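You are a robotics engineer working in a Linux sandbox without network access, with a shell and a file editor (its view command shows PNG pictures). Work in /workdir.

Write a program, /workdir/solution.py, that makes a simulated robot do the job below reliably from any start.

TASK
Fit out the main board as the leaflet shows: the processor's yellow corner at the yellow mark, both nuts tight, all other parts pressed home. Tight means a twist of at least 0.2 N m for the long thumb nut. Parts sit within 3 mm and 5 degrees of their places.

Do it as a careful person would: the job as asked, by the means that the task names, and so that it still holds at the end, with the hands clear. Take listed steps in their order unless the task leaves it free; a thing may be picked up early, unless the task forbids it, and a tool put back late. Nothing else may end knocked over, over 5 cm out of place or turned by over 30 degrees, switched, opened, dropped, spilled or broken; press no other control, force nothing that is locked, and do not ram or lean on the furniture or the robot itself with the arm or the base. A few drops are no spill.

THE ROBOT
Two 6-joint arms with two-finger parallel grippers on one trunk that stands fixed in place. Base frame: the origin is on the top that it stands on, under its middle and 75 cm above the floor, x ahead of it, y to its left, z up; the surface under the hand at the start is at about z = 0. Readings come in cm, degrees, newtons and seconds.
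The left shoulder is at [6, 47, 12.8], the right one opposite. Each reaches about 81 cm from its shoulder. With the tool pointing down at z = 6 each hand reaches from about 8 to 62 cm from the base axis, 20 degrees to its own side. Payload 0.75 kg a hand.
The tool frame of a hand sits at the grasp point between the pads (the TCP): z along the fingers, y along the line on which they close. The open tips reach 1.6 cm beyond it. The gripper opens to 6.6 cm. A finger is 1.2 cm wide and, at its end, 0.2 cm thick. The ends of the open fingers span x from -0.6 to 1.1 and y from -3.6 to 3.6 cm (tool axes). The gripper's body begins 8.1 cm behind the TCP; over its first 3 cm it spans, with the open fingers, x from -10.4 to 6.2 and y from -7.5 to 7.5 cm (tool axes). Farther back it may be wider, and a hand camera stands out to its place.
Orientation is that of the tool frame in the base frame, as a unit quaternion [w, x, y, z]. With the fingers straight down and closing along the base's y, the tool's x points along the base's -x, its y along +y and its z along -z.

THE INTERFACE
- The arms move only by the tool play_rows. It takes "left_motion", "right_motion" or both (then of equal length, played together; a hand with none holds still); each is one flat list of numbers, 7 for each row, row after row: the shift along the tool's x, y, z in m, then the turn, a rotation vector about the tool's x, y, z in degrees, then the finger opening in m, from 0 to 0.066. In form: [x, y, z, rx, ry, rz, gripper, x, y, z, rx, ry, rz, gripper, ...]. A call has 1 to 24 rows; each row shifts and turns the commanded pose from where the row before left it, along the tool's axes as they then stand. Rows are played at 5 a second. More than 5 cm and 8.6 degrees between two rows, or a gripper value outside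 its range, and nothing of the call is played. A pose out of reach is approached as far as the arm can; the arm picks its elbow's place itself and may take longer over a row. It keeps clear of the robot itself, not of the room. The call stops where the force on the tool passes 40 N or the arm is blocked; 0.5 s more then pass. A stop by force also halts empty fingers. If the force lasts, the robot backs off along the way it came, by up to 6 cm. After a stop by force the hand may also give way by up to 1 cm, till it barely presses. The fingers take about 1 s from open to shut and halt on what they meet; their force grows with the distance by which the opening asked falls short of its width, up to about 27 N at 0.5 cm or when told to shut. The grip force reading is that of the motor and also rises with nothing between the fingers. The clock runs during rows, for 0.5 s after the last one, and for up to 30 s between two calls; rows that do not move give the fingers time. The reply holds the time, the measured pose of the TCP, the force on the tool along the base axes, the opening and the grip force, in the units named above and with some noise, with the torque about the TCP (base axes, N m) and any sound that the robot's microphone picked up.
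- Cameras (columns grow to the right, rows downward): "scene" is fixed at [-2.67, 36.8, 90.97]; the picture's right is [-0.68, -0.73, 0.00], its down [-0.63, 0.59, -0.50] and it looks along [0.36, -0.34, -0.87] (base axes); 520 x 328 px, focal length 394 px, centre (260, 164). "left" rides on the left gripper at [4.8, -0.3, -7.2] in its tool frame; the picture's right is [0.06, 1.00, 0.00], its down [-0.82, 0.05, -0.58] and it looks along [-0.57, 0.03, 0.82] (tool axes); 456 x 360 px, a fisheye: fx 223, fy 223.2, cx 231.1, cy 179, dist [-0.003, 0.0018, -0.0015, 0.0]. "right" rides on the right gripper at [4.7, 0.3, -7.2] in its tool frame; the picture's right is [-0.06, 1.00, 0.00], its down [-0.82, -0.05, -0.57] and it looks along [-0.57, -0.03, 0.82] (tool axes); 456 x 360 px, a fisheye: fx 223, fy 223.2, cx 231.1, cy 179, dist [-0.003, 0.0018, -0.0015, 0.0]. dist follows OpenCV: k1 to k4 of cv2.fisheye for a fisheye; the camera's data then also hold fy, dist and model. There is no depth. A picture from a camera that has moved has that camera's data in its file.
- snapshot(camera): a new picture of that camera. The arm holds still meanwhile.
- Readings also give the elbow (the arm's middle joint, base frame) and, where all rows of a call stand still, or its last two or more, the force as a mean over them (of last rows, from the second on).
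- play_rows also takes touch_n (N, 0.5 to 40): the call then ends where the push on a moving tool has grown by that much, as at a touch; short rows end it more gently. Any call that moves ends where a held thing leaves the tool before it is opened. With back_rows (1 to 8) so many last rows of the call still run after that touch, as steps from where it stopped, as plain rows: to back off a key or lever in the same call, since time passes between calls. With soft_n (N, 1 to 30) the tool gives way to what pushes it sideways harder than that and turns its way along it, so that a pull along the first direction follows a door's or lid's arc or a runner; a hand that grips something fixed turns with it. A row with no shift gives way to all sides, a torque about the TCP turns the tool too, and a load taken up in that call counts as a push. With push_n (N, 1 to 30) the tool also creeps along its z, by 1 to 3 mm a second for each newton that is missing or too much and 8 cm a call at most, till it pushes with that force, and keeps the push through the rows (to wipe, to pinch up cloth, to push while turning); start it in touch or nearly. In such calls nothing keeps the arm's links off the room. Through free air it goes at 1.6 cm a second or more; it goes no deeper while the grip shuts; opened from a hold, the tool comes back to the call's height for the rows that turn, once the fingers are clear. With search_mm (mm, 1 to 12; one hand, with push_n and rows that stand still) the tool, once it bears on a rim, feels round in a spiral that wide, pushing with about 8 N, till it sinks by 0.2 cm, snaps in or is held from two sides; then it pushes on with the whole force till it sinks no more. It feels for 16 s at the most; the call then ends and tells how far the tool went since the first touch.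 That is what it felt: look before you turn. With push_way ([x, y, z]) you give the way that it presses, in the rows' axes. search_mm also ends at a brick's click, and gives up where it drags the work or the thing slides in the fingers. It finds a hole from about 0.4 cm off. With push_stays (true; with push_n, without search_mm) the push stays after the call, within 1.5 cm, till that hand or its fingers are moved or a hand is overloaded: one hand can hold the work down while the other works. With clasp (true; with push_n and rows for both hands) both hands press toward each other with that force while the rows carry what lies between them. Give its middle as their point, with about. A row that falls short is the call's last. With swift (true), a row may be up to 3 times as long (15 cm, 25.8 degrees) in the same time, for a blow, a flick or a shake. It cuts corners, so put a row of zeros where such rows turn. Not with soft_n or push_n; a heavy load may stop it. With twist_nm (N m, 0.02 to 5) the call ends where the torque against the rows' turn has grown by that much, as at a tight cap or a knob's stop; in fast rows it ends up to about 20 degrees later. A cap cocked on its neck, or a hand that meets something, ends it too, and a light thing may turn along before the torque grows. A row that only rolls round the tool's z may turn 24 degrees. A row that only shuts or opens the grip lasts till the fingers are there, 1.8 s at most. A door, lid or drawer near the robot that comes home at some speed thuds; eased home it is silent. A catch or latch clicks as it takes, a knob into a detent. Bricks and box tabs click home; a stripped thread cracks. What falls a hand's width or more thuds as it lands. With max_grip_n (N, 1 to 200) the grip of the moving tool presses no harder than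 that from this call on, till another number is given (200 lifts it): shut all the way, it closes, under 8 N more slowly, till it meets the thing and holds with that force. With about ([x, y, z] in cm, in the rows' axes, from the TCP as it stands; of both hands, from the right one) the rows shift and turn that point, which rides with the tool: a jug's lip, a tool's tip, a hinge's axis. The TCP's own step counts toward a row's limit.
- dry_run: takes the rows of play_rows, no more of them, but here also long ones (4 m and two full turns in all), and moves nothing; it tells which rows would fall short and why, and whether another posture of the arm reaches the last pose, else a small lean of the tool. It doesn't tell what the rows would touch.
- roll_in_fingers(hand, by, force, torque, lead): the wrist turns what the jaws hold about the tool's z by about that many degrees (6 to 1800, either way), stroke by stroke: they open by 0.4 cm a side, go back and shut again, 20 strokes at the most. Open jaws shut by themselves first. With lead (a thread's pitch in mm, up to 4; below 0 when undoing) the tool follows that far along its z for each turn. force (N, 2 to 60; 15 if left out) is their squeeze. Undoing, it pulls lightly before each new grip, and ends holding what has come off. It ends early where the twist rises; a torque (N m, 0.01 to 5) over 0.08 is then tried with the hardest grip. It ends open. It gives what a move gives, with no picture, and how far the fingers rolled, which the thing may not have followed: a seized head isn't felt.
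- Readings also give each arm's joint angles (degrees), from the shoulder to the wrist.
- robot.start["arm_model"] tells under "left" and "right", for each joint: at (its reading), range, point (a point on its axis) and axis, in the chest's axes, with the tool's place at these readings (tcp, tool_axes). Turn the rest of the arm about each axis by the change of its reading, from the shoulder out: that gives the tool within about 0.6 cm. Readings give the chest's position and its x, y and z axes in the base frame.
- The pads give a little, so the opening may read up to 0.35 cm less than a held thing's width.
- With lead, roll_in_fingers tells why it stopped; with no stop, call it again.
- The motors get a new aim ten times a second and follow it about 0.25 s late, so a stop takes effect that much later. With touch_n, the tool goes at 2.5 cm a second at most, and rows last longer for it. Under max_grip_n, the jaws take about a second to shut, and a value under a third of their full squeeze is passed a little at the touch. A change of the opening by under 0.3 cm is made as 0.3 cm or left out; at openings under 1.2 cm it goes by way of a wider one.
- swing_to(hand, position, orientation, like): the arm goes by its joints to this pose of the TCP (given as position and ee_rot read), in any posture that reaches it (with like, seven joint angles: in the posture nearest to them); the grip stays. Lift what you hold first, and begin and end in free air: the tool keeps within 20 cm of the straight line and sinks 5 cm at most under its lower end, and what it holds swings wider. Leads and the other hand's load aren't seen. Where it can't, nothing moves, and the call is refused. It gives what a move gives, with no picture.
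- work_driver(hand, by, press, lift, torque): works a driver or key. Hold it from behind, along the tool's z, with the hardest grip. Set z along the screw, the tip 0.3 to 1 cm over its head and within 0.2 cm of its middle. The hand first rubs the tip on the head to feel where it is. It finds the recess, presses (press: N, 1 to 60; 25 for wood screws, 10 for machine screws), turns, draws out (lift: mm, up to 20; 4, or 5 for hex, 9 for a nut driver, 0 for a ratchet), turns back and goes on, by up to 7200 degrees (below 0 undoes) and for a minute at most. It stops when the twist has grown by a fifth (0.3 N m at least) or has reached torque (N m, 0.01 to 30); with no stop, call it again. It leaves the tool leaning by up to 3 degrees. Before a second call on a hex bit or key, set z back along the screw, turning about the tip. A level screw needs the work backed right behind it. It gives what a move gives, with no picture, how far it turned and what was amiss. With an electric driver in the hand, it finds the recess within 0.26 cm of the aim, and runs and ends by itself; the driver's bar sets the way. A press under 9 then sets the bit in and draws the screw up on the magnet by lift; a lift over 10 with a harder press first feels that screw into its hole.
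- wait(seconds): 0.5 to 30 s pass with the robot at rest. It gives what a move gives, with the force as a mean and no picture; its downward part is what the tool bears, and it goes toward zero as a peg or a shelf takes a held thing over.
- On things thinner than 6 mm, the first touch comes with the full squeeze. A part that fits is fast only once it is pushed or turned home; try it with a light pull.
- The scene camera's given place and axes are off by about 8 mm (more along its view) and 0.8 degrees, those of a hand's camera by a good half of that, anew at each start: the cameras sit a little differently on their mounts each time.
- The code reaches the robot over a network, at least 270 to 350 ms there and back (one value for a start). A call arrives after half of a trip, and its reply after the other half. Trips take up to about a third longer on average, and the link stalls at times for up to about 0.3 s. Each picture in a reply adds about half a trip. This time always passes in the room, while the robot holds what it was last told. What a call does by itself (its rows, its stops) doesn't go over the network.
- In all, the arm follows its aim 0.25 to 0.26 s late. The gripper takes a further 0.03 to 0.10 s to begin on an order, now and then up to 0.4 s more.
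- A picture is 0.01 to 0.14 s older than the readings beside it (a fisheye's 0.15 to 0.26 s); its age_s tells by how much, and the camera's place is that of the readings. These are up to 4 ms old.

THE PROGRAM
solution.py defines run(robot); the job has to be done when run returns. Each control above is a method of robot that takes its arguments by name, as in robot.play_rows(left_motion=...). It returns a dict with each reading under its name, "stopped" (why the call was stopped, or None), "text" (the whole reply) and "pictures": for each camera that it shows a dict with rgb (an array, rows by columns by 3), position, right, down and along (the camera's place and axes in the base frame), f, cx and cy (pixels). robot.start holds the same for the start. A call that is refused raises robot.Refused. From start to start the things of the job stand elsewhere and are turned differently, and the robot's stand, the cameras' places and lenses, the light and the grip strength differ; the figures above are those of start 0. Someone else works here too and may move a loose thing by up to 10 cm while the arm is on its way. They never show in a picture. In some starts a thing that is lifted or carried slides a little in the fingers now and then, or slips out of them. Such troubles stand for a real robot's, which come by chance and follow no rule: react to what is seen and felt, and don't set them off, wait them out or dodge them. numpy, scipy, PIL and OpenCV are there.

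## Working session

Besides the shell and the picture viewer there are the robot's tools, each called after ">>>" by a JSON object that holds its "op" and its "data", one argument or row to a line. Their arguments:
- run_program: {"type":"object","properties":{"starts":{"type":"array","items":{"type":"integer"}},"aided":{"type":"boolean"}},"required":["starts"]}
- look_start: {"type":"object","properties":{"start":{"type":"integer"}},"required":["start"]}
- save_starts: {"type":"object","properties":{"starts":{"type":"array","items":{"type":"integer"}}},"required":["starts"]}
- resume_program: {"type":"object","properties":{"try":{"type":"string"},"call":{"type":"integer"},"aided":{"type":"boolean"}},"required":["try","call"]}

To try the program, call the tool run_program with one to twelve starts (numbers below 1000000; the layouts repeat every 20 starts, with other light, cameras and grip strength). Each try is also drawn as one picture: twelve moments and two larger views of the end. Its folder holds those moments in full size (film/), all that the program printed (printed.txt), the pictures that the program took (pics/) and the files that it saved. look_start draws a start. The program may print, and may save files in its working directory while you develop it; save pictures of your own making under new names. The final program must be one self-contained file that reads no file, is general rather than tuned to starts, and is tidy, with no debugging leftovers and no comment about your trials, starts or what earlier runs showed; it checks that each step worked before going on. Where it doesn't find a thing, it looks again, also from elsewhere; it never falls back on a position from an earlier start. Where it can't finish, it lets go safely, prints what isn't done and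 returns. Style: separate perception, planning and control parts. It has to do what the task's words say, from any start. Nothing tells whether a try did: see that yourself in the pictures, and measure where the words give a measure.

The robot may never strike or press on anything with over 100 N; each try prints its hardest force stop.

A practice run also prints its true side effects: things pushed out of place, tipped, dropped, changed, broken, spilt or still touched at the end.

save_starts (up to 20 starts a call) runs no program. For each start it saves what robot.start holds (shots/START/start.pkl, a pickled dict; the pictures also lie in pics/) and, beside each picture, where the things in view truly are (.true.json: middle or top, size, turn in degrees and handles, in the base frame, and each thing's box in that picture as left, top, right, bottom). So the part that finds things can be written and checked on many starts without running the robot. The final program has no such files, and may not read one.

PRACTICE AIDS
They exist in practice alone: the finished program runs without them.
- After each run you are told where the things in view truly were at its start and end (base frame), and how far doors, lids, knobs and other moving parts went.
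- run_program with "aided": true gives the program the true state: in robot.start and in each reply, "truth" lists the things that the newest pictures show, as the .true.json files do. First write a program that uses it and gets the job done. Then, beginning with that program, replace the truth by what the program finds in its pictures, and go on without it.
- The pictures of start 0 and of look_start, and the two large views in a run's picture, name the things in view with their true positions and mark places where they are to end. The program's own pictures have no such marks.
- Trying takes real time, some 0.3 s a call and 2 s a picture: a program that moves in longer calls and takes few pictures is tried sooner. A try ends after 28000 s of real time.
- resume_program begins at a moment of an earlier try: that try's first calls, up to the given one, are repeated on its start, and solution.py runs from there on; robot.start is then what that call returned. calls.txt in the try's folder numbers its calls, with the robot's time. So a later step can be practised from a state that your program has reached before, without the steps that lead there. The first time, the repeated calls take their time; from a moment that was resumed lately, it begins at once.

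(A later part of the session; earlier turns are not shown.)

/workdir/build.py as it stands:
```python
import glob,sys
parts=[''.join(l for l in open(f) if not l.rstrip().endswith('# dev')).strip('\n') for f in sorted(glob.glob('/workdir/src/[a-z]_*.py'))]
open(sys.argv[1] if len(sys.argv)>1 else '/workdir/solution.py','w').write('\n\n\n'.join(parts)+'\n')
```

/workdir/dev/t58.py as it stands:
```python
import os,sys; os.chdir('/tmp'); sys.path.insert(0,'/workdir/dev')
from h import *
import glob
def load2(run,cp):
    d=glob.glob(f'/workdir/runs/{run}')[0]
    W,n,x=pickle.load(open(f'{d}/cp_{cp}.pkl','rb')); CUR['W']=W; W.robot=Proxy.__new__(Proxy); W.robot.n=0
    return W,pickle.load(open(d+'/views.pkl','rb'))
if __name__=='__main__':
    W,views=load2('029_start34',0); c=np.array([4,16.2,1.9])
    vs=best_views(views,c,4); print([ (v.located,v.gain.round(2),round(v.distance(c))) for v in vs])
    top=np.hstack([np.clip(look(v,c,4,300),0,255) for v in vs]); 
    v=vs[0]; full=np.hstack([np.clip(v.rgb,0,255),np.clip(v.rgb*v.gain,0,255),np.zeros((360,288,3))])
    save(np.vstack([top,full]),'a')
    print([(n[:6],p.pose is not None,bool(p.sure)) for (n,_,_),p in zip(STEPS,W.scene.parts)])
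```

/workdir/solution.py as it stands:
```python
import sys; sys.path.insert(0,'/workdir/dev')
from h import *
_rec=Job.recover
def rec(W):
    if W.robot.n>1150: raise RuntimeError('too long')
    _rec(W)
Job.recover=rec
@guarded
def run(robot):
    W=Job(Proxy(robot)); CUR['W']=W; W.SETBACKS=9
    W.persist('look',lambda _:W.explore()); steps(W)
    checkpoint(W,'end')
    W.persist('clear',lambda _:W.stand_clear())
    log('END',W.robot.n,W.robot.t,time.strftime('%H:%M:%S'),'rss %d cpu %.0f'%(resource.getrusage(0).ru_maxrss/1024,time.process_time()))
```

>>> {"op": "run_program", "data": {
  "starts": [61,62,63,65,67,68,71,75,72,79,69,76],
  "aided": true
}}

```text
start 61: the program ran to its end; ended at 1788 s after 704 calls; force stops 0; side effects: none; picture: runs/033_start61/film.png
truly, at the start (base frame, cm): processor middle [33.6, -16.5, 1.9], turned -90.0 degrees; heat sink middle [49.2, -29.5, 2.3], turned 105.0 degrees; processor fan middle [37.5, -28.5, 1.6], turned -90.0 degrees; long thumb nut middle [41.1, -12.3, 1.8], turned 82.0 degrees; blue memory module middle [28.0, -22.0, 2.6], turned -90.0 degrees; long thumb nut middle [38.0, -17.3, 1.8], turned -148.0 degrees; blue memory module middle [23.4, -22.0, 2.6], turned -90.0 degrees; green network card middle [37.5, 34.5, 1.6], turned -168.0 degrees; red sound card middle [37.7, 24.8, 2.0], turned 88.0 degrees; chipset cooler middle [49.9, 25.9, 1.9], turned -124.0 degrees; black beeper middle [41.3, 18.5, 1.5], turned -23.0 degrees; orange firmware module middle [31.0, 30.4, 1.5], turned 153.0 degrees; purple security module middle [50.8, 31.8, 1.5], turned -177.0 degrees; teal flash module middle [55.0, 22.2, 0.7], turned 94.0 degrees; yellow loopback plug middle [21.2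, 32.0, 1.4], turned 0.0 degrees; yellow loopback plug middle [21.5, 24.8, 1.4], turned -117.0 degrees
truly, at the end (base frame, cm): heat sink middle [39.7, -1.6, 5.4], turned 90.0 degrees; processor fan middle [39.7, -1.6, 7.3], turned 180.0 degrees; long thumb nut middle [39.7, 3.5, 6.3], turned -27.0 degrees; blue memory module middle [32.8, -1.5, 4.8], turned -90.0 degrees; long thumb nut middle [39.7, -6.5, 6.3], turned 167.0 degrees; blue memory module middle [30.0, -1.5, 4.8], turned -90.0 degrees; green network card middle [34.0, 12.9, 5.9], turned -90.0 degrees; red sound card middle [33.9, 10.0, 5.9], turned -90.0 degrees; chipset cooler middle [37.9, 7.0, 4.2], turned 0.0 degrees; black beeper middle [31.5, 7.7, 4.2], turned -1.0 degrees; orange firmware module middle [44.0, 13.4, 4.3], turned 90.0 degrees; purple security module middle [44.0, 10.2, 4.3], turned 90.0 degrees; teal flash module middle [44.0, 7.0, 4.3], turned 90.0 degrees; yellow loopback plug middle [45.6, -1.5, 4.7], turned 90.0 degrees; yellow loopback plug middle [45.6, 2.2, 4.7], turned 89.0 degrees; white loopback plug middle [45.6, -5.2, 4.7], turned 90.0 degrees

start 62: the program ran to its end; ended at 2005 s after 795 calls; force stops 0; side effects: none; picture: runs/033_start62/film.png
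truly, at the start (base frame, cm): processor middle [33.6, -16.5, 1.9], turned -90.0 degrees; heat sink middle [52.9, -22.2, 2.1], turned -95.0 degrees; processor fan middle [33.8, -26.3, 1.6], turned 56.0 degrees; long thumb nut middle [43.3, -13.4, 1.8], turned -148.0 degrees; blue memory module middle [28.0, -22.0, 2.6], turned -90.0 degrees; long thumb nut middle [40.0, -19.7, 2.7], turned -90.0 degrees; blue memory module middle [23.4, -22.0, 2.6], turned -90.0 degrees; green network card middle [52.5, 30.1, 1.4], turned 0.0 degrees; red sound card middle [38.2, 26.8, 1.5], turned -38.0 degrees; chipset cooler middle [44.4, 24.0, 1.9], turned -105.0 degrees; black beeper middle [55.9, 22.1, 0.7], turned -145.0 degrees; orange firmware module middle [36.6, 34.2, 1.5], turned 134.0 degrees; purple security module middle [30.9, 31.2, 1.5], turned -78.0 degrees; teal flash module middle [54.2, 4.2, 0.7], turned -15.0 degrees; yellow loopback plug middle [16.5, 14.4, 0.6], turned -166.0 degrees; yellow loopback plug middle [16.9, 20.6, 0.6], turned 3.0 degrees
truly, at the end (base frame, cm): heat sink middle [39.7, -1.5, 5.4], turned -90.0 degrees; processor fan middle [39.7, -1.5, 7.3], turned 0.0 degrees; long thumb nut middle [39.7, 3.5, 6.3], turned -7.0 degrees; blue memory module middle [30.0, -1.5, 4.8], turned -90.0 degrees; long thumb nut middle [39.7, -6.5, 6.3], turned 123.0 degrees; blue memory module middle [32.8, -1.5, 4.8], turned -90.0 degrees; green network card middle [33.9, 13.0, 5.9], turned -90.0 degrees; red sound card middle [33.9, 9.9, 6.0], turned -90.0 degrees; chipset cooler middle [37.9, 7.0, 4.2], turned -1.0 degrees; black beeper middle [31.5, 7.7, 4.2], turned 89.0 degrees; orange firmware module middle [44.1, 13.4, 4.3], turned 90.0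 degrees; purple security module middle [44.1, 10.2, 4.3], turned 90.0 degrees; teal flash module middle [44.1, 7.0, 4.3], turned 90.0 degrees; yellow loopback plug middle [45.6, 2.2, 4.7], turned 90.0 degrees; yellow loopback plug middle [45.6, -1.5, 4.7], turned 90.0 degrees; white loopback plug middle [45.6, -5.3, 4.7], turned 90.0 degrees

start 63: the program ran to its end; ended at 1956 s after 753 calls; force stops 0; side effects: none; picture: runs/033_start63/film.png
truly, at the start (base frame, cm): processor middle [33.6, -16.5, 1.9], turned -90.0 degrees; heat sink middle [53.7, -27.0, 2.1], turned 129.0 degrees; processor fan middle [39.0, -32.8, 1.6], turned -95.0 degrees; long thumb nut middle [44.7, -13.5, 1.8], turned -91.0 degrees; blue memory module middle [28.0, -22.0, 2.6], turned -90.0 degrees; long thumb nut middle [43.8, -18.3, 1.8], turned 98.0 degrees; blue memory module middle [23.4, -22.0, 2.6], turned -90.0 degrees; green network card middle [44.5, 36.0, 3.7], turned -90.0 degrees; red sound card middle [53.7, 33.8, 1.2], turned 0.0 degrees; chipset cooler middle [55.1, 18.6, 1.2], turned -173.0 degrees; black beeper middle [50.5, 1.0, 1.5], turned -80.0 degrees; orange firmware module middle [47.4, 26.5, 1.5], turned -164.0 degrees; purple security module middle [36.8, 30.8, 1.5], turned -166.0 degrees; teal flash module middle [54.3, 1.7, 0.7], turned -57.0 degrees; yellow loopback plug middle [20.7, 30.9, 1.4], turned 29.0 degrees; yellow loopback plug middle [21.9, 1.2, 1.4], turned 48.0 degrees
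truly, at the end (base frame, cm): heat sink middle [39.6, -1.5, 5.4], turned -90.0 degrees; processor fan middle [39.6, -1.5, 7.3], turned 180.0 degrees; long thumb nut middle [39.7, -6.5, 6.3], turned 175.0 degrees; blue memory module middle [32.8, -1.4, 4.9], turned -90.0 degrees; long thumb nut middle [39.6, 3.5, 6.3], turned -29.0 degrees; blue memory module middle [30.0, -1.5, 4.8], turned -90.0 degrees; green network card middle [33.9, 13.0, 5.9], turned -90.0 degrees; red sound card middle [33.9, 10.0, 5.9], turned -90.0 degrees; chipset cooler middle [37.8, 7.1, 4.2], turned -91.0 degrees; black beeper middle [31.4, 7.7, 4.2], turned 89.0 degrees; orange firmware module middle [44.0, 13.5, 4.3], turned 90.0 degrees; purple security module middle [44.0, 10.3, 4.3], turned 90.0 degrees; teal flash module middle [44.0, 7.1, 4.3], turned 90.0 degrees; white antistatic t-shirt middle [34.8, -47.1, 4.3], its own corners (two of the hem, then the upper outer ends) [[22.3, -47.7, 0.9], [36.8, -45.4, 0.2], [25.1, -57.6, 0.3], [26.6, -40.8, 0.1]], the middle of its top edge [47.5, -49.9, 1.3], 13% lying open; folded white t-shirt middle [37.7, 58.4, 2.9], turned -89.0 degrees; folded white t-shirt middle [39.5, 57.7, 0.9], turned -91.0 degrees

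start 65: the program ran to its end; ended at 1705 s after 663 calls; force stops 0; side effects: none; picture: runs/033_start65/film.png
truly, at the start (base frame, cm): processor middle [33.6, -21.5, 1.9], turned -90.0 degrees; heat sink middle [53.3, -35.3, 2.2], turned 11.0 degrees; processor fan middle [41.4, -34.8, 1.6], turned -132.0 degrees; long thumb nut middle [44.4, -18.6, 1.8], turned -85.0 degrees; blue memory module middle [28.0, -27.0, 2.6], turned -90.0 degrees; long thumb nut middle [40.0, -24.7, 2.7], turned -90.0 degrees; blue memory module middle [23.4, -27.0, 2.6], turned -90.0 degrees; green network card middle [46.4, 31.0, 2.5], turned 87.0 degrees; red sound card middle [44.5, 25.5, 3.7], turned -90.0 degrees; chipset cooler middle [43.2, 21.3, 1.9], turned 176.0 degrees; black beeper middle [55.1, 18.8, 0.7], turned -15.0 degrees; orange firmware module middle [50.8, 23.4, 1.5], turned 81.0 degrees; purple security module middle [35.1, 26.7, 1.5], turned 45.0 degrees; teal flash module middle [47.3, 21.4, 1.5], turned -78.0 degrees; yellow loopback plug middle [18.3, 23.9, 0.6], turned 162.0 degrees; yellow loopback plug middle [22.8, 7.7, 1.4], turned -92.0 degrees
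truly, at the end (base frame, cm): heat sink middle [39.6, -6.6, 5.4], turned -90.0 degrees; processor fan middle [39.6, -6.6, 7.3], turned 90.0 degrees; long thumb nut middle [39.7, -11.5, 6.3], turned -163.0 degrees; blue memory module middle [32.8, -6.6, 4.8], turned -90.0 degrees; long thumb nut middle [39.7, -1.5, 6.3], turned 151.0 degrees; blue memory module middle [30.0, -6.6, 4.8], turned -90.0 degrees; green network card middle [34.0, 7.9, 5.9], turned -90.0 degrees; red sound card middle [34.0, 4.9, 5.9], turned -90.0 degrees; chipset cooler middle [37.9, 1.9, 4.2], turned 90.0 degrees; black beeper middle [31.5, 2.7, 4.2], turned 88.0 degrees; orange firmware module middle [44.1, 8.3, 4.3], turned 91.0 degrees; purple security module middle [44.1, 5.1, 4.3], turned 90.0 degrees; teal flash module middle [44.1, 1.9, 4.3], turned 90.0 degrees; white antistatic t-shirt middle [34.8, -52.1, 4.3], its own corners (two of the hem, then the upper outer ends) [[22.3, -52.7, 0.9], [36.8, -50.4, 0.2], [25.1, -62.6, 0.3], [26.6, -45.8, 0.1]], the middle of its top edge [47.5, -54.9, 1.3], 13% lying open; folded white t-shirt middle [37.7, 53.4, 2.9], turned -89.0 degrees; folded white t-shirt middle [39.5, 52.7, 0.9], turned -91.0 degrees

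start 67: the program ran to its end; ended at 1827 s after 730 calls; force stops 0; side effects: none; picture: runs/033_start67/film.png
truly, at the start (base frame, cm): processor middle [33.6, -16.5, 1.9], turned -90.0 degrees; heat sink middle [47.9, -30.2, 2.3], turned 177.0 degrees; processor fan middle [37.5, -28.5, 1.6], turned -90.0 degrees; long thumb nut middle [40.0, -14.5, 2.7], turned -90.0 degrees; blue memory module middle [28.0, -22.0, 2.6], turned -90.0 degrees; long thumb nut middle [40.7, -18.3, 1.8], turned -60.0 degrees; blue memory module middle [23.4, -22.0, 2.6], turned -90.0 degrees; green network card middle [53.1, 28.7, 1.3], turned 2.0 degrees; red sound card middle [37.4, 31.1, 1.5], turned 26.0 degrees; chipset cooler middle [53.6, 2.3, 1.2], turned 61.0 degrees; black beeper middle [49.3, 21.8, 1.5], turned -11.0 degrees; orange firmware module middle [47.4, 28.6, 1.5], turned 95.0 degrees; purple security module middle [32.4, 31.4, 1.5], turned -173.0 degrees; teal flash module middle [53.4, 15.2, 1.1], turned 11.0 degrees; yellow loopback plug middle [12.6, 20.4, 0.6], turned 169.0 degrees; yellow loopback plug middle [20.5, 25.1, 1.4], turned 34.0 degrees
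truly, at the end (base frame, cm): heat sink middle [39.7, -1.5, 5.4], turned -90.0 degrees; processor fan middle [39.7, -1.5, 7.3], turned 180.0 degrees; long thumb nut middle [39.7, -6.5, 6.3], turned 121.0 degrees; blue memory module middle [32.8, -1.5, 4.8], turned -90.0 degrees; long thumb nut middle [39.7, 3.5, 6.3], turned -24.0 degrees; blue memory module middle [30.0, -1.5, 4.8], turned -90.0 degrees; green network card middle [34.0, 12.9, 5.9], turned -90.0 degrees; red sound card middle [34.0, 9.9, 5.9], turned -90.0 degrees; chipset cooler middle [37.9, 7.0, 4.2], turned -1.0 degrees; black beeper middle [31.5, 7.7, 4.2], turned -1.0 degrees; orange firmware module middle [44.1, 13.4, 4.3], turned 89.0 degrees; purple security module middle [44.1, 10.2, 4.3], turned 90.0 degrees; yellow loopback plug middle [45.6, -1.5, 4.7], turned 90.0 degrees; white loopback plug middle [45.6, -5.2, 4.7], turned 90.0 degrees; white antistatic t-shirt middle [34.8, -47.1, 4.3], its own corners (two of the hem, then the upper outer ends) [[22.3, -47.7, 0.9], [36.8, -45.4, 0.2], [25.1, -57.6, 0.3], [26.6, -40.8, 0.1]], the middle of its top edge [47.5, -49.9, 1.3], 13% lying open; folded white t-shirt middle [37.7, 58.4, 2.9], turned -89.0 degrees

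start 68: the program ran to its end; ended at 1990 s after 766 calls; force stops 0; side effects: none; picture: runs/033_start68/film.png
truly, at the start (base frame, cm): processor middle [33.6, -16.5, 1.9], turned -90.0 degrees; heat sink middle [49.4, -25.8, 2.3], turned -115.0 degrees; processor fan middle [32.5, -32.4, 1.6], turned -178.0 degrees; long thumb nut middle [44.7, -14.8, 1.8], turned -151.0 degrees; blue memory module middle [28.0, -22.0, 2.6], turned -90.0 degrees; long thumb nut middle [39.3, -16.9, 1.8], turned 59.0 degrees; blue memory module middle [23.4, -22.0, 2.6], turned -90.0 degrees; green network card middle [53.3, 30.7, 1.3], turned -19.0 degrees; red sound card middle [40.2, 27.0, 1.5], turned -99.0 degrees; chipset cooler middle [53.1, 7.1, 1.1], turned -147.0 degrees; black beeper middle [45.5, 18.9, 1.5], turned -11.0 degrees; orange firmware module middle [53.6, 37.8, 1.1], turned -5.0 degrees; purple security module middle [30.9, 28.6, 1.5], turned -54.0 degrees; teal flash module middle [37.6, 22.8, 1.5], turned -84.0 degrees; yellow loopback plug middle [27.1, 38.4, 1.4], turned -177.0 degrees; yellow loopback plug middle [14.0, 6.4, 0.6], turned 170.0 degrees
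truly, at the end (base frame, cm): heat sink middle [39.7, -1.5, 5.4], turned 90.0 degrees; processor fan middle [39.7, -1.5, 7.3], turned 90.0 degrees; long thumb nut middle [39.7, 3.4, 6.3], turned -22.0 degrees; blue memory module middle [32.8, -1.6, 4.8], turned -90.0 degrees; long thumb nut middle [39.7, -6.6, 6.3], turned 165.0 degrees; blue memory module middle [30.0, -1.6, 4.8], turned -90.0 degrees; green network card middle [34.0, 12.9, 5.9], turned -90.0 degrees; red sound card middle [34.0, 9.9, 5.9], turned -90.0 degrees; chipset cooler middle [37.9, 6.9, 4.2], turned -180.0 degrees; orange firmware module middle [44.1, 13.3, 4.3], turned 90.0 degrees; purple security module middle [44.1, 10.1, 4.3], turned 90.0 degrees; teal flash module middle [44.1, 6.9, 4.3], turned 90.0 degrees; yellow loopback plug middle [45.6, -1.5, 4.7], turned 90.0 degrees; yellow loopback plug middle [45.6, 2.1, 4.7], turned 90.0 degrees; white loopback plug middle [45.6, -5.3, 4.7], turned 90.0 degrees; white antistatic t-shirt middle [34.8, -47.1, 4.3], its own corners (two of the hem, then the upper outer ends) [[22.3, -47.7, 0.9], [36.8, -45.4, 0.2], [25.1, -57.6, 0.3], [26.6, -40.8, 0.1]], the middle of its top edge [47.5, -49.9, 1.3], 13% lying open

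start 71: the program ran to its end; ended at 2025 s after 806 calls; force stops 0; side effects: none; picture: runs/033_start71/film.png
truly, at the start (base frame, cm): processor middle [33.6, -16.5, 1.9], turned -90.0 degrees; heat sink middle [50.5, -22.3, 2.3], turned 139.0 degrees; processor fan middle [37.5, -28.5, 1.6], turned -90.0 degrees; long thumb nut middle [43.5, -13.3, 1.8], turned -13.0 degrees; blue memory module middle [28.0, -22.0, 2.6], turned -90.0 degrees; long thumb nut middle [38.4, -18.9, 1.8], turned 93.0 degrees; blue memory module middle [23.4, -22.0, 2.6], turned -90.0 degrees; green network card middle [39.5, 33.5, 2.5], turned -67.0 degrees; red sound card middle [51.2, 32.6, 1.7], turned -15.0 degrees; chipset cooler middle [51.0, 26.4, 1.9], turned 29.0 degrees; black beeper middle [53.4, 15.6, 0.7], turned -169.0 degrees; orange firmware module middle [32.6, 38.4, 1.5], turned 110.0 degrees; purple security module middle [39.9, 26.7, 1.5], turned 169.0 degrees; teal flash module middle [53.9, 9.0, 0.7], turned 21.0 degrees; yellow loopback plug middle [11.2, 18.6, 0.6], turned 4.0 degrees; yellow loopback plug middle [18.4, 21.0, 0.6], turned 142.0 degrees
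truly, at the end (base frame, cm): heat sink middle [39.6, -1.5, 5.4], turned -90.0 degrees; processor fan middle [39.6, -1.5, 7.3], turned 180.0 degrees; long thumb nut middle [39.7, 3.5, 6.3], turned -14.0 degrees; blue memory module middle [32.8, -1.5, 4.8], turned -90.0 degrees; long thumb nut middle [39.7, -6.5, 6.3], turned 130.0 degrees; blue memory module middle [30.0, -1.5, 4.8], turned -90.0 degrees; green network card middle [34.0, 13.0, 5.9], turned -90.0 degrees; red sound card middle [34.0, 9.9, 5.9], turned -90.0 degrees; chipset cooler middle [37.9, 7.0, 4.2], turned 180.0 degrees; black beeper middle [31.5, 7.7, 4.2], turned -4.0 degrees; orange firmware module middle [44.1, 13.4, 4.3], turned 90.0 degrees; white loopback plug middle [45.6, -5.2, 4.7], turned 90.0 degrees; white antistatic t-shirt middle [34.8, -47.1, 4.3], its own corners (two of the hem, then the upper outer ends) [[22.3, -47.7, 0.9], [36.8, -45.4, 0.2], [25.1, -57.6, 0.3], [26.6, -40.8, 0.1]], the middle of its top edge [47.5, -49.9, 1.3], 13% lying open; folded white t-shirt middle [37.7, 58.4, 2.9], turned -89.0 degrees; folded white t-shirt middle [39.5, 57.7, 0.9], turned -91.0 degrees; bare main board middle [37.5, 3.0, 3.2], turned -90.0 degrees

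start 75: the program ran to its end; ended at 1907 s after 738 calls; force stops 0; side effects: none; picture: runs/033_start75/film.png
truly, at the start (base frame, cm): processor middle [33.6, -16.5, 1.9], turned -90.0 degrees; heat sink middle [54.1, -29.8, 2.1], turned -170.0 degrees; processor fan middle [34.2, -28.7, 1.6], turned -143.0 degrees; long thumb nut middle [41.9, -13.5, 1.8], turned -18.0 degrees; blue memory module middle [28.0, -22.0, 2.6], turned -90.0 degrees; long thumb nut middle [44.4, -18.3, 1.8], turned 155.0 degrees; blue memory module middle [23.4, -22.0, 2.6], turned -90.0 degrees; green network card middle [52.6, 31.0, 1.4], turned 0.0 degrees; red sound card middle [44.1, 27.2, 2.4], turned -15.0 degrees; chipset cooler middle [54.3, 22.8, 1.2], turned -79.0 degrees; black beeper middle [44.5, 23.1, 1.5], turned -66.0 degrees; orange firmware module middle [32.0, 32.2, 1.5], turned 140.0 degrees; purple security module middle [32.3, 38.1, 1.5], turned -56.0 degrees; teal flash module middle [33.3, 25.5, 1.5], turned -105.0 degrees; yellow loopback plug middle [27.1, 31.4, 1.4], turned 67.0 degrees; yellow loopback plug middle [21.8, 35.1, 1.4], turned 175.0 degrees
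truly, at the end (base frame, cm): heat sink middle [39.7, -1.5, 5.4], turned -90.0 degrees; processor fan middle [39.7, -1.5, 7.3], turned 90.0 degrees; long thumb nut middle [39.7, 3.5, 6.3], turned -20.0 degrees; blue memory module middle [32.8, -1.5, 4.8], turned -90.0 degrees; long thumb nut middle [39.7, -6.5, 6.3], turned 150.0 degrees; blue memory module middle [30.0, -1.5, 4.8], turned -90.0 degrees; green network card middle [33.9, 13.0, 5.9], turned -90.0 degrees; red sound card middle [33.9, 10.0, 5.9], turned -90.0 degrees; chipset cooler middle [37.9, 7.0, 4.2], turned -180.0 degrees; orange firmware module middle [44.1, 13.4, 4.3], turned 90.0 degrees; purple security module middle [44.0, 10.2, 4.3], turned 90.0 degrees; teal flash module middle [44.0, 7.0, 4.3], turned 90.0 degrees; yellow loopback plug middle [45.6, -1.5, 4.7], turned 90.0 degrees; yellow loopback plug middle [45.6, 2.3, 4.7], turned 90.0 degrees; white loopback plug middle [45.6, -5.2, 4.7], turned 90.0 degrees; white antistatic t-shirt middle [34.8, -47.1, 4.3], its own corners (two of the hem, then the upper outer ends) [[22.3, -47.7, 0.9], [36.8, -45.4, 0.2], [25.1, -57.6, 0.3], [26.6, -40.8, 0.1]], the middle of its top edge [47.5, -49.9, 1.3], 13% lying open

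start 72: the program ran to its end; ended at 1805 s after 714 calls; force stops 0; side effects: none; picture: runs/033_start72/film.png
truly, at the start (base frame, cm): processor middle [33.6, -26.5, 1.9], turned -90.0 degrees; heat sink middle [51.4, -37.9, 2.3], turned -125.0 degrees; processor fan middle [38.8, -40.6, 1.6], turned 5.0 degrees; long thumb nut middle [42.0, -24.9, 1.8], turned -93.0 degrees; blue memory module middle [28.0, -32.0, 2.6], turned -90.0 degrees; long thumb nut middle [40.0, -29.7, 2.7], turned -90.0 degrees; blue memory module middle [23.4, -32.0, 2.6], turned -90.0 degrees; green network card middle [39.3, 30.2, 0.8], turned -151.0 degrees; red sound card middle [50.7, 18.6, 1.5], turned -49.0 degrees; chipset cooler middle [53.3, 11.4, 1.1], turned -50.0 degrees; black beeper middle [34.4, 10.4, 1.5], turned -65.0 degrees; orange firmware module middle [39.6, 23.1, 1.5], turned -160.0 degrees; purple security module middle [51.9, 25.1, 1.5], turned 16.0 degrees; teal flash module middle [39.9, 9.0, 1.5], turned -103.0 degrees; yellow loopback plug middle [12.9, 27.0, 0.6], turned -35.0 degrees; yellow loopback plug middle [18.0, 19.8, 0.6], turned -24.0 degrees
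truly, at the end (base frame, cm): heat sink middle [39.7, -11.5, 5.4], turned -90.0 degrees; processor fan middle [39.7, -11.5, 7.3], turned -90.0 degrees; long thumb nut middle [39.7, -16.5, 6.3], turned 27.0 degrees; blue memory module middle [32.8, -11.5, 4.8], turned -90.0 degrees; long thumb nut middle [39.7, -6.5, 6.3], turned 0.0 degrees; blue memory module middle [30.0, -11.5, 4.8], turned -90.0 degrees; green network card middle [34.0, 2.9, 5.9], turned -90.0 degrees; red sound card middle [33.9, 0.0, 6.0], turned -90.0 degrees; chipset cooler middle [37.9, -3.0, 4.2], turned -90.0 degrees; black beeper middle [31.5, -2.3, 4.2], turned 90.0 degrees; orange firmware module middle [44.1, 3.4, 4.3], turned 90.0 degrees; purple security module middle [44.1, 0.2, 4.3], turned 90.0 degrees; teal flash module middle [44.1, -3.0, 4.3], turned 90.0 degrees; yellow loopback plug middle [45.6, -11.5, 4.7], turned 90.0 degrees; yellow loopback plug middle [45.6, -7.8, 4.7], turned 90.0 degrees; white loopback plug middle [45.6, -15.2, 4.7], turned 90.0 degrees

start 79: the program ran to its end; ended at 1875 s after 753 calls; force stops 0; side effects: none; picture: runs/033_start79/film.png
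truly, at the start (base frame, cm): processor middle [33.6, -26.5, 1.9], turned -90.0 degrees; heat sink middle [52.5, -36.4, 2.2], turned 135.0 degrees; processor fan middle [37.4, -40.1, 1.6], turned 167.0 degrees; long thumb nut middle [40.9, -25.7, 1.8], turned -119.0 degrees; blue memory module middle [28.0, -32.0, 2.6], turned -90.0 degrees; long thumb nut middle [40.0, -29.7, 2.7], turned -90.0 degrees; blue memory module middle [23.4, -32.0, 2.6], turned -90.0 degrees; green network card middle [51.2, 24.7, 1.5], turned -34.0 degrees; red sound card middle [39.5, 18.0, 1.5], turned 70.0 degrees; chipset cooler middle [54.2, 7.4, 1.2], turned 9.0 degrees; black beeper middle [50.3, -0.8, 1.5], turned -37.0 degrees; orange firmware module middle [53.9, 18.1, 0.7], turned -156.0 degrees; purple security module middle [31.1, 23.6, 1.5], turned -31.0 degrees; teal flash module middle [31.7, 10.3, 1.5], turned -172.0 degrees; yellow loopback plug middle [25.1, 0.2, 1.4], turned -114.0 degrees; yellow loopback plug middle [15.1, -6.3, 0.6], turned -78.0 degrees
truly, at the end (base frame, cm): heat sink middle [39.6, -11.6, 5.4], turned 90.0 degrees; processor fan middle [39.6, -11.6, 7.3], turned 90.0 degrees; long thumb nut middle [39.6, -16.6, 6.3], turned 32.0 degrees; blue memory module middle [32.7, -11.5, 4.8], turned -90.0 degrees; long thumb nut middle [39.6, -6.6, 6.3], turned 51.0 degrees; blue memory module middle [29.9, -11.6, 4.8], turned -90.0 degrees; green network card middle [33.9, 2.9, 6.0], turned -90.0 degrees; red sound card middle [33.9, -0.1, 5.9], turned -90.0 degrees; chipset cooler middle [37.8, -3.1, 4.2], turned 90.0 degrees; black beeper middle [31.4, -2.3, 4.2], turned -4.0 degrees; orange firmware module middle [44.0, 3.3, 4.3], turned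 90.0 degrees; purple security module middle [44.0, 0.1, 4.3], turned 90.0 degrees; teal flash module middle [44.0, -3.1, 4.3], turned 89.0 degrees; yellow loopback plug middle [45.5, -7.9, 4.7], turned 90.0 degrees; yellow loopback plug middle [45.5, -11.6, 4.7], turned -90.0 degrees; white loopback plug middle [45.5, -15.3, 4.7], turned 90.0 degrees

start 69: the program ran to its end; ended at 1910 s after 777 calls; force stops 0; side effects: none; picture: runs/033_start69/film.png
truly, at the start (base frame, cm): processor middle [33.6, -16.5, 1.9], turned -90.0 degrees; heat sink middle [47.8, -22.0, 2.3], turned -90.0 degrees; processor fan middle [33.0, -27.6, 1.6], turned -19.0 degrees; long thumb nut middle [40.0, -14.5, 2.7], turned -90.0 degrees; blue memory module middle [28.0, -22.0, 2.6], turned -90.0 degrees; long thumb nut middle [40.0, -19.7, 2.7], turned -90.0 degrees; blue memory module middle [23.4, -22.0, 2.6], turned -90.0 degrees; green network card middle [51.3, 35.7, 1.5], turned 149.0 degrees; red sound card middle [44.5, 30.5, 3.7], turned -90.0 degrees; chipset cooler middle [43.8, 20.0, 2.0], turned 37.0 degrees; black beeper middle [50.9, 12.9, 1.5], turned -112.0 degrees; orange firmware module middle [35.8, 33.3, 1.5], turned -176.0 degrees; purple security module middle [42.9, 26.5, 1.5], turned -68.0 degrees; teal flash module middle [52.6, 24.8, 1.3], turned 12.0 degrees; yellow loopback plug middle [20.5, 24.5, 1.4], turned -38.0 degrees; yellow loopback plug middle [23.3, 10.5, 1.4], turned 86.0 degrees
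truly, at the end (base frame, cm): heat sink middle [39.7, -1.6, 5.4], turned -90.0 degrees; processor fan middle [39.7, -1.6, 7.3], turned -90.0 degrees; long thumb nut middle [39.7, 3.5, 6.3], turned -159.0 degrees; blue memory module middle [32.8, -1.5, 4.8], turned -90.0 degrees; long thumb nut middle [39.7, -6.5, 6.3], turned 126.0 degrees; blue memory module middle [30.0, -1.5, 4.8], turned -90.0 degrees; green network card middle [34.0, 13.0, 5.9], turned -90.0 degrees; red sound card middle [34.0, 9.9, 5.9], turned -90.0 degrees; chipset cooler middle [37.9, 7.0, 4.2], turned 1.0 degrees; black beeper middle [31.5, 7.7, 4.2], turned 177.0 degrees; orange firmware module middle [44.1, 13.4, 4.3], turned 91.0 degrees; white loopback plug middle [45.6, -5.2, 4.7], turned 90.0 degrees; white antistatic t-shirt middle [34.8, -47.1, 4.3], its own corners (two of the hem, then the upper outer ends) [[22.3, -47.7, 0.9], [36.8, -45.4, 0.2], [25.1, -57.6, 0.3], [26.6, -40.8, 0.1]], the middle of its top edge [47.5, -49.9, 1.3], 13% lying open; folded white t-shirt middle [37.7, 58.4, 2.9], turned -89.0 degrees; folded white t-shirt middle [39.5, 57.7, 0.9], turned -91.0 degrees; bare main board middle [37.5, 3.0, 3.2], turned -90.0 degrees

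start 76: the program ran to its end; ended at 1989 s after 804 calls; force stops 0; side effects: none; picture: runs/033_start76/film.png
truly, at the start (base frame, cm): processor middle [33.6, -16.5, 1.9], turned -90.0 degrees; heat sink middle [52.3, -30.5, 2.3], turned 20.0 degrees; processor fan middle [37.4, -25.7, 1.6], turned 89.0 degrees; long thumb nut middle [44.8, -15.2, 1.8], turned -127.0 degrees; blue memory module middle [28.0, -22.0, 2.6], turned -90.0 degrees; long thumb nut middle [40.3, -18.4, 1.8], turned 160.0 degrees; blue memory module middle [23.4, -22.0, 2.6], turned -90.0 degrees; green network card middle [47.6, 33.4, 2.7], turned 98.0 degrees; red sound card middle [51.4, 27.3, 1.7], turned 15.0 degrees; chipset cooler middle [55.0, 4.9, 1.1], turned -131.0 degrees; black beeper middle [53.5, 20.2, 0.7], turned 96.0 degrees; orange firmware module middle [41.5, 27.5, 1.5], turned -113.0 degrees; purple security module middle [34.0, 38.0, 1.5], turned 110.0 degrees; teal flash module middle [53.6, -3.7, 1.2], turned -22.0 degrees; yellow loopback plug middle [20.1, 23.2, 1.4], turned 74.0 degrees; yellow loopback plug middle [20.9, 9.4, 1.4], turned -117.0 degrees
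truly, at the end (base frame, cm): heat sink middle [39.6, -1.5, 5.4], turned 90.0 degrees; processor fan middle [39.6, -1.5, 7.3], turned 0.0 degrees; long thumb nut middle [39.7, 3.5, 6.3], turned -21.0 degrees; blue memory module middle [32.8, -1.5, 4.8], turned -90.0 degrees; long thumb nut middle [39.7, -6.5, 6.3], turned 147.0 degrees; blue memory module middle [30.0, -1.5, 4.9], turned -90.0 degrees; green network card middle [33.9, 13.0, 5.9], turned -90.0 degrees; red sound card middle [33.9, 10.0, 6.0], turned -90.0 degrees; chipset cooler middle [37.9, 7.0, 4.2], turned -180.0 degrees; black beeper middle [31.5, 7.7, 4.2], turned 89.0 degrees; orange firmware module middle [44.1, 13.4, 4.3], turned 90.0 degrees; purple security module middle [44.0, 10.2, 4.3], turned 90.0 degrees; teal flash module middle [44.1, 7.0, 4.3], turned -90.0 degrees; yellow loopback plug middle [45.6, -1.4, 4.7], turned 90.0 degrees; yellow loopback plug middle [45.6, 2.3, 4.7], turned 90.0 degrees; white loopback plug middle [45.6, -5.2, 4.7], turned 91.0 degrees
```

```bash
cd /workdir/dev; python3 sum.py 033 2>&1 | cut -c1-260 | head -50; python3 cs.py 033 | grep -c OK;  python3 cs.py 033 | grep XX | cut -c1-140
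```

```text
033_start61 0:16 1:28 2:21 3:39 4:19 5:48 6:28 7:38 8:23 9:21 10:101 11:92 12:26 13:24 14:22 15:57 16:59 | END 704 1788.3 23:17:46 rss 250 cpu 188
    orang:187miss 2nut:428gone
033_start62 0:19 1:48 2:17 3:44 4:21 5:22 6:67 7:26 8:38 9:33 10:90 11:68 12:19 13:66 14:35 15:85 16:55 | END 795 2005.0 23:22:45 rss 249 cpu 227
    1yell:283gone 1nut:380gone 1memo:576miss 597miss red c:668the arm was stopped on its way 669DROP 689NOWAY
033_start63 0:21 1:46 2:50 3:21 4:41 5:19 6:43 7:29 8:51 9:37 10:86 11:74 12:20 13:67 14:27 15:57 16:22 | END 753 1955.7 23:21:54 rss 241 cpu 212
    chips:133gone 2yell:325gone 333gone heat :372nomeet 1memo:625miss
033_start65 0:30 1:26 2:27 3:40 4:27 5:19 6:29 7:36 8:39 9:25 10:62 11:90 12:21 13:38 14:24 15:23 16:65 | END 663 1704.9 23:14:42 rss 248 cpu 179
    proce:49DROP 2nut:413the arm was stopped on its way
033_start67 0:19 1:26 2:54 3:36 4:44 5:21 6:47 7:27 8:56 9:23 10:73 11:70 12:19 13:25 14:25 15:61 16:62 | END 730 1826.8 23:19:14 rss 250 cpu 216
    chips:105gone 111gone teal :144gone 150gone
033_start68 0:18 1:27 2:23 3:21 4:22 5:23 6:30 7:44 8:19 9:21 10:80 11:89 12:34 13:82 14:59 15:62 16:70 | END 766 1989.8 23:24:11 rss 249 cpu 196
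    2nut:374gone 1memo:534miss 2memo:610miss green:743miss
033_start69 0:19 1:89 2:23 3:56 4:62 5:59 6:20 7:38 8:22 9:22 10:75 11:60 12:26 13:21 14:45 15:25 16:73 | END 777 1910.0 23:21:23 rss 245 cpu 201
    purpl:264miss fan:589gone 2memo:659miss green:753miss
033_start71 0:16 1:48 2:31 3:47 4:32 5:21 6:54 7:48 8:64 9:21 10:82 11:79 12:18 13:21 14:23 15:59 16:100 | END 806 2025.3 23:22:16 rss 245 cpu 217
    chips:109gone green:768miss
033_start72 0:17 1:26 2:17 3:22 4:38 5:37 6:57 7:44 8:41 9:23 10:54 11:71 12:31 13:26 14:22 15:40 16:106 | END 714 1804.8 23:17:27 rss 245 cpu 186
    green:690miss
033_start75 0:17 1:38 2:51 3:20 4:36 5:18 6:29 7:52 8:52 9:23 10:85 11:82 12:21 13:41 14:22 15:65 16:44 | END 738 1907.3 23:19:11 rss 249 cpu 212
    chips:114gone red c:636nomeet
033_start76 0:17 1:52 2:31 3:72 4:20 5:40 6:58 7:23 8:39 9:22 10:96 11:86 12:21 13:39 14:34 15:59 16:53 | END 804 1988.4 23:21:05 rss 248 cpu 201
    white:293gone 1nut:456miss
033_start79 0:17 1:46 2:37 3:43 4:22 5:36 6:43 7:35 8:38 9:34 10:61 11:85 12:22 13:24 14:59 15:46 16:63 | END 753 1874.7 23:19:08 rss 247 cpu 202
    heat :368nomeet 2nut:473gone 2memo:621miss
48
3379 593 14 r al 0.0 z 2.1 lean 2 XX  T3 w(9,10,82) w(2,-4,68) b(-4,-5,56) b(-5,-7,45) T3 w(21,1,75) w(4,-3,61) b(5,-2,61) b(5,-2,61)
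3363 594 13 r al 0.0 z 2.0 lean -0 XX  T0 w(3,0,76) w(0,4,59) b(-1,4,53) b(-6,3,41) T2 w(5,9,72) w(-4,6,50) b(-3,7,48) b(-7,3,39) T2
3369 642 14 r al -0.0 z 2.0 lean 1 XX  T2 w(8,9,62) w(-1,-11,41) b(5,-9,28) b(4,-9,27) T2 T2
3362 582 13 r al -0.1 z 1.9 lean -0 XX  T1 w(-1,8,47) w(9,-8,28) b(9,-4,26) b(2,-4,10) b(1,-4,-19) T2 T6
3362 562 13 r al 0.1 z 2.1 lean 1 XX  T1 w(-5,-6,48) w(-14,-2,26) b(-12,-1,26) b(-8,-1,14) T1 T2
3368 583 14 r al -0.1 z 2.1 lean 2 XX  T2 w(1,13,65) w(5,-6,52) b(6,-3,42) b(10,-5,25) T2 w(-11,4,61) w(2,-7,40) b(2,-6,40) b(6,-4,32)
3368 505 13 r al 0.2 z 2.1 lean 1 XX  T2 w(2,1,89) w(-2,-6,53) b(4,-3,53) b(6,-1,53) T4 w(10,18,78) w(14,-2,37) b(14,1,35) b(15,-1,34
3369 739 16 l al -0.0 z 5.0 lean 1 XX  T2 w(10,-9,74) w(-39,4,41) T6
3372 661 16 l al -0.0 z 5.0 lean 1 XX  T0 w(7,12,49) w(4,1,32) b(5,0,30) b(3,-8,41) T3 w(3,1,52) w(3,8,28) b(3,5,27) b(4,3,27) T3
3371 747 16 l al 0.2 z 4.8 lean 1 XX  T2 w(1,-3,54) w(-10,4,48) T3 w(-1,12,47) w(-4,2,38) T4
3368 730 16 l al -0.5 z 5.9 lean 28 XX  T0 w(14,13,47) w(-18,6,8) b(-25,-13,-4) b(-25,-21,-6) T6
```

```bash
cd /workdir; cp -r src /tmp/src_backup_2330; python3 build.py && head -30 solution.py | cut -c1-140; grep -n "# dev\|/workdir\|open(" solution.py | head; cp solution.py /workdir/dev/built_v1.py
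```

```text
"""Fits out the main board as its leaflet shows, with two arms and the cameras on their hands.

Perception matches models of the kit and its parts to the pictures, which also calibrate the arms.
Planning finds grasps, changes of grasp and routes. Control moves the arms and checks each step."""

import contextlib
import functools
import itertools
import re
from dataclasses import dataclass, field, replace

import cv2
import numpy as np
from scipy.spatial import ConvexHull
from scipy.spatial.transform import Rotation


class Trouble(Exception):
    """A step did not work out."""


# ======================================================================================
# Geometry. Lengths are in cm; a pose is a 4 x 4 matrix.
# ======================================================================================

X, Y, Z = np.eye(3)


def unit(v):
    v = np.asarray(v, float)
```

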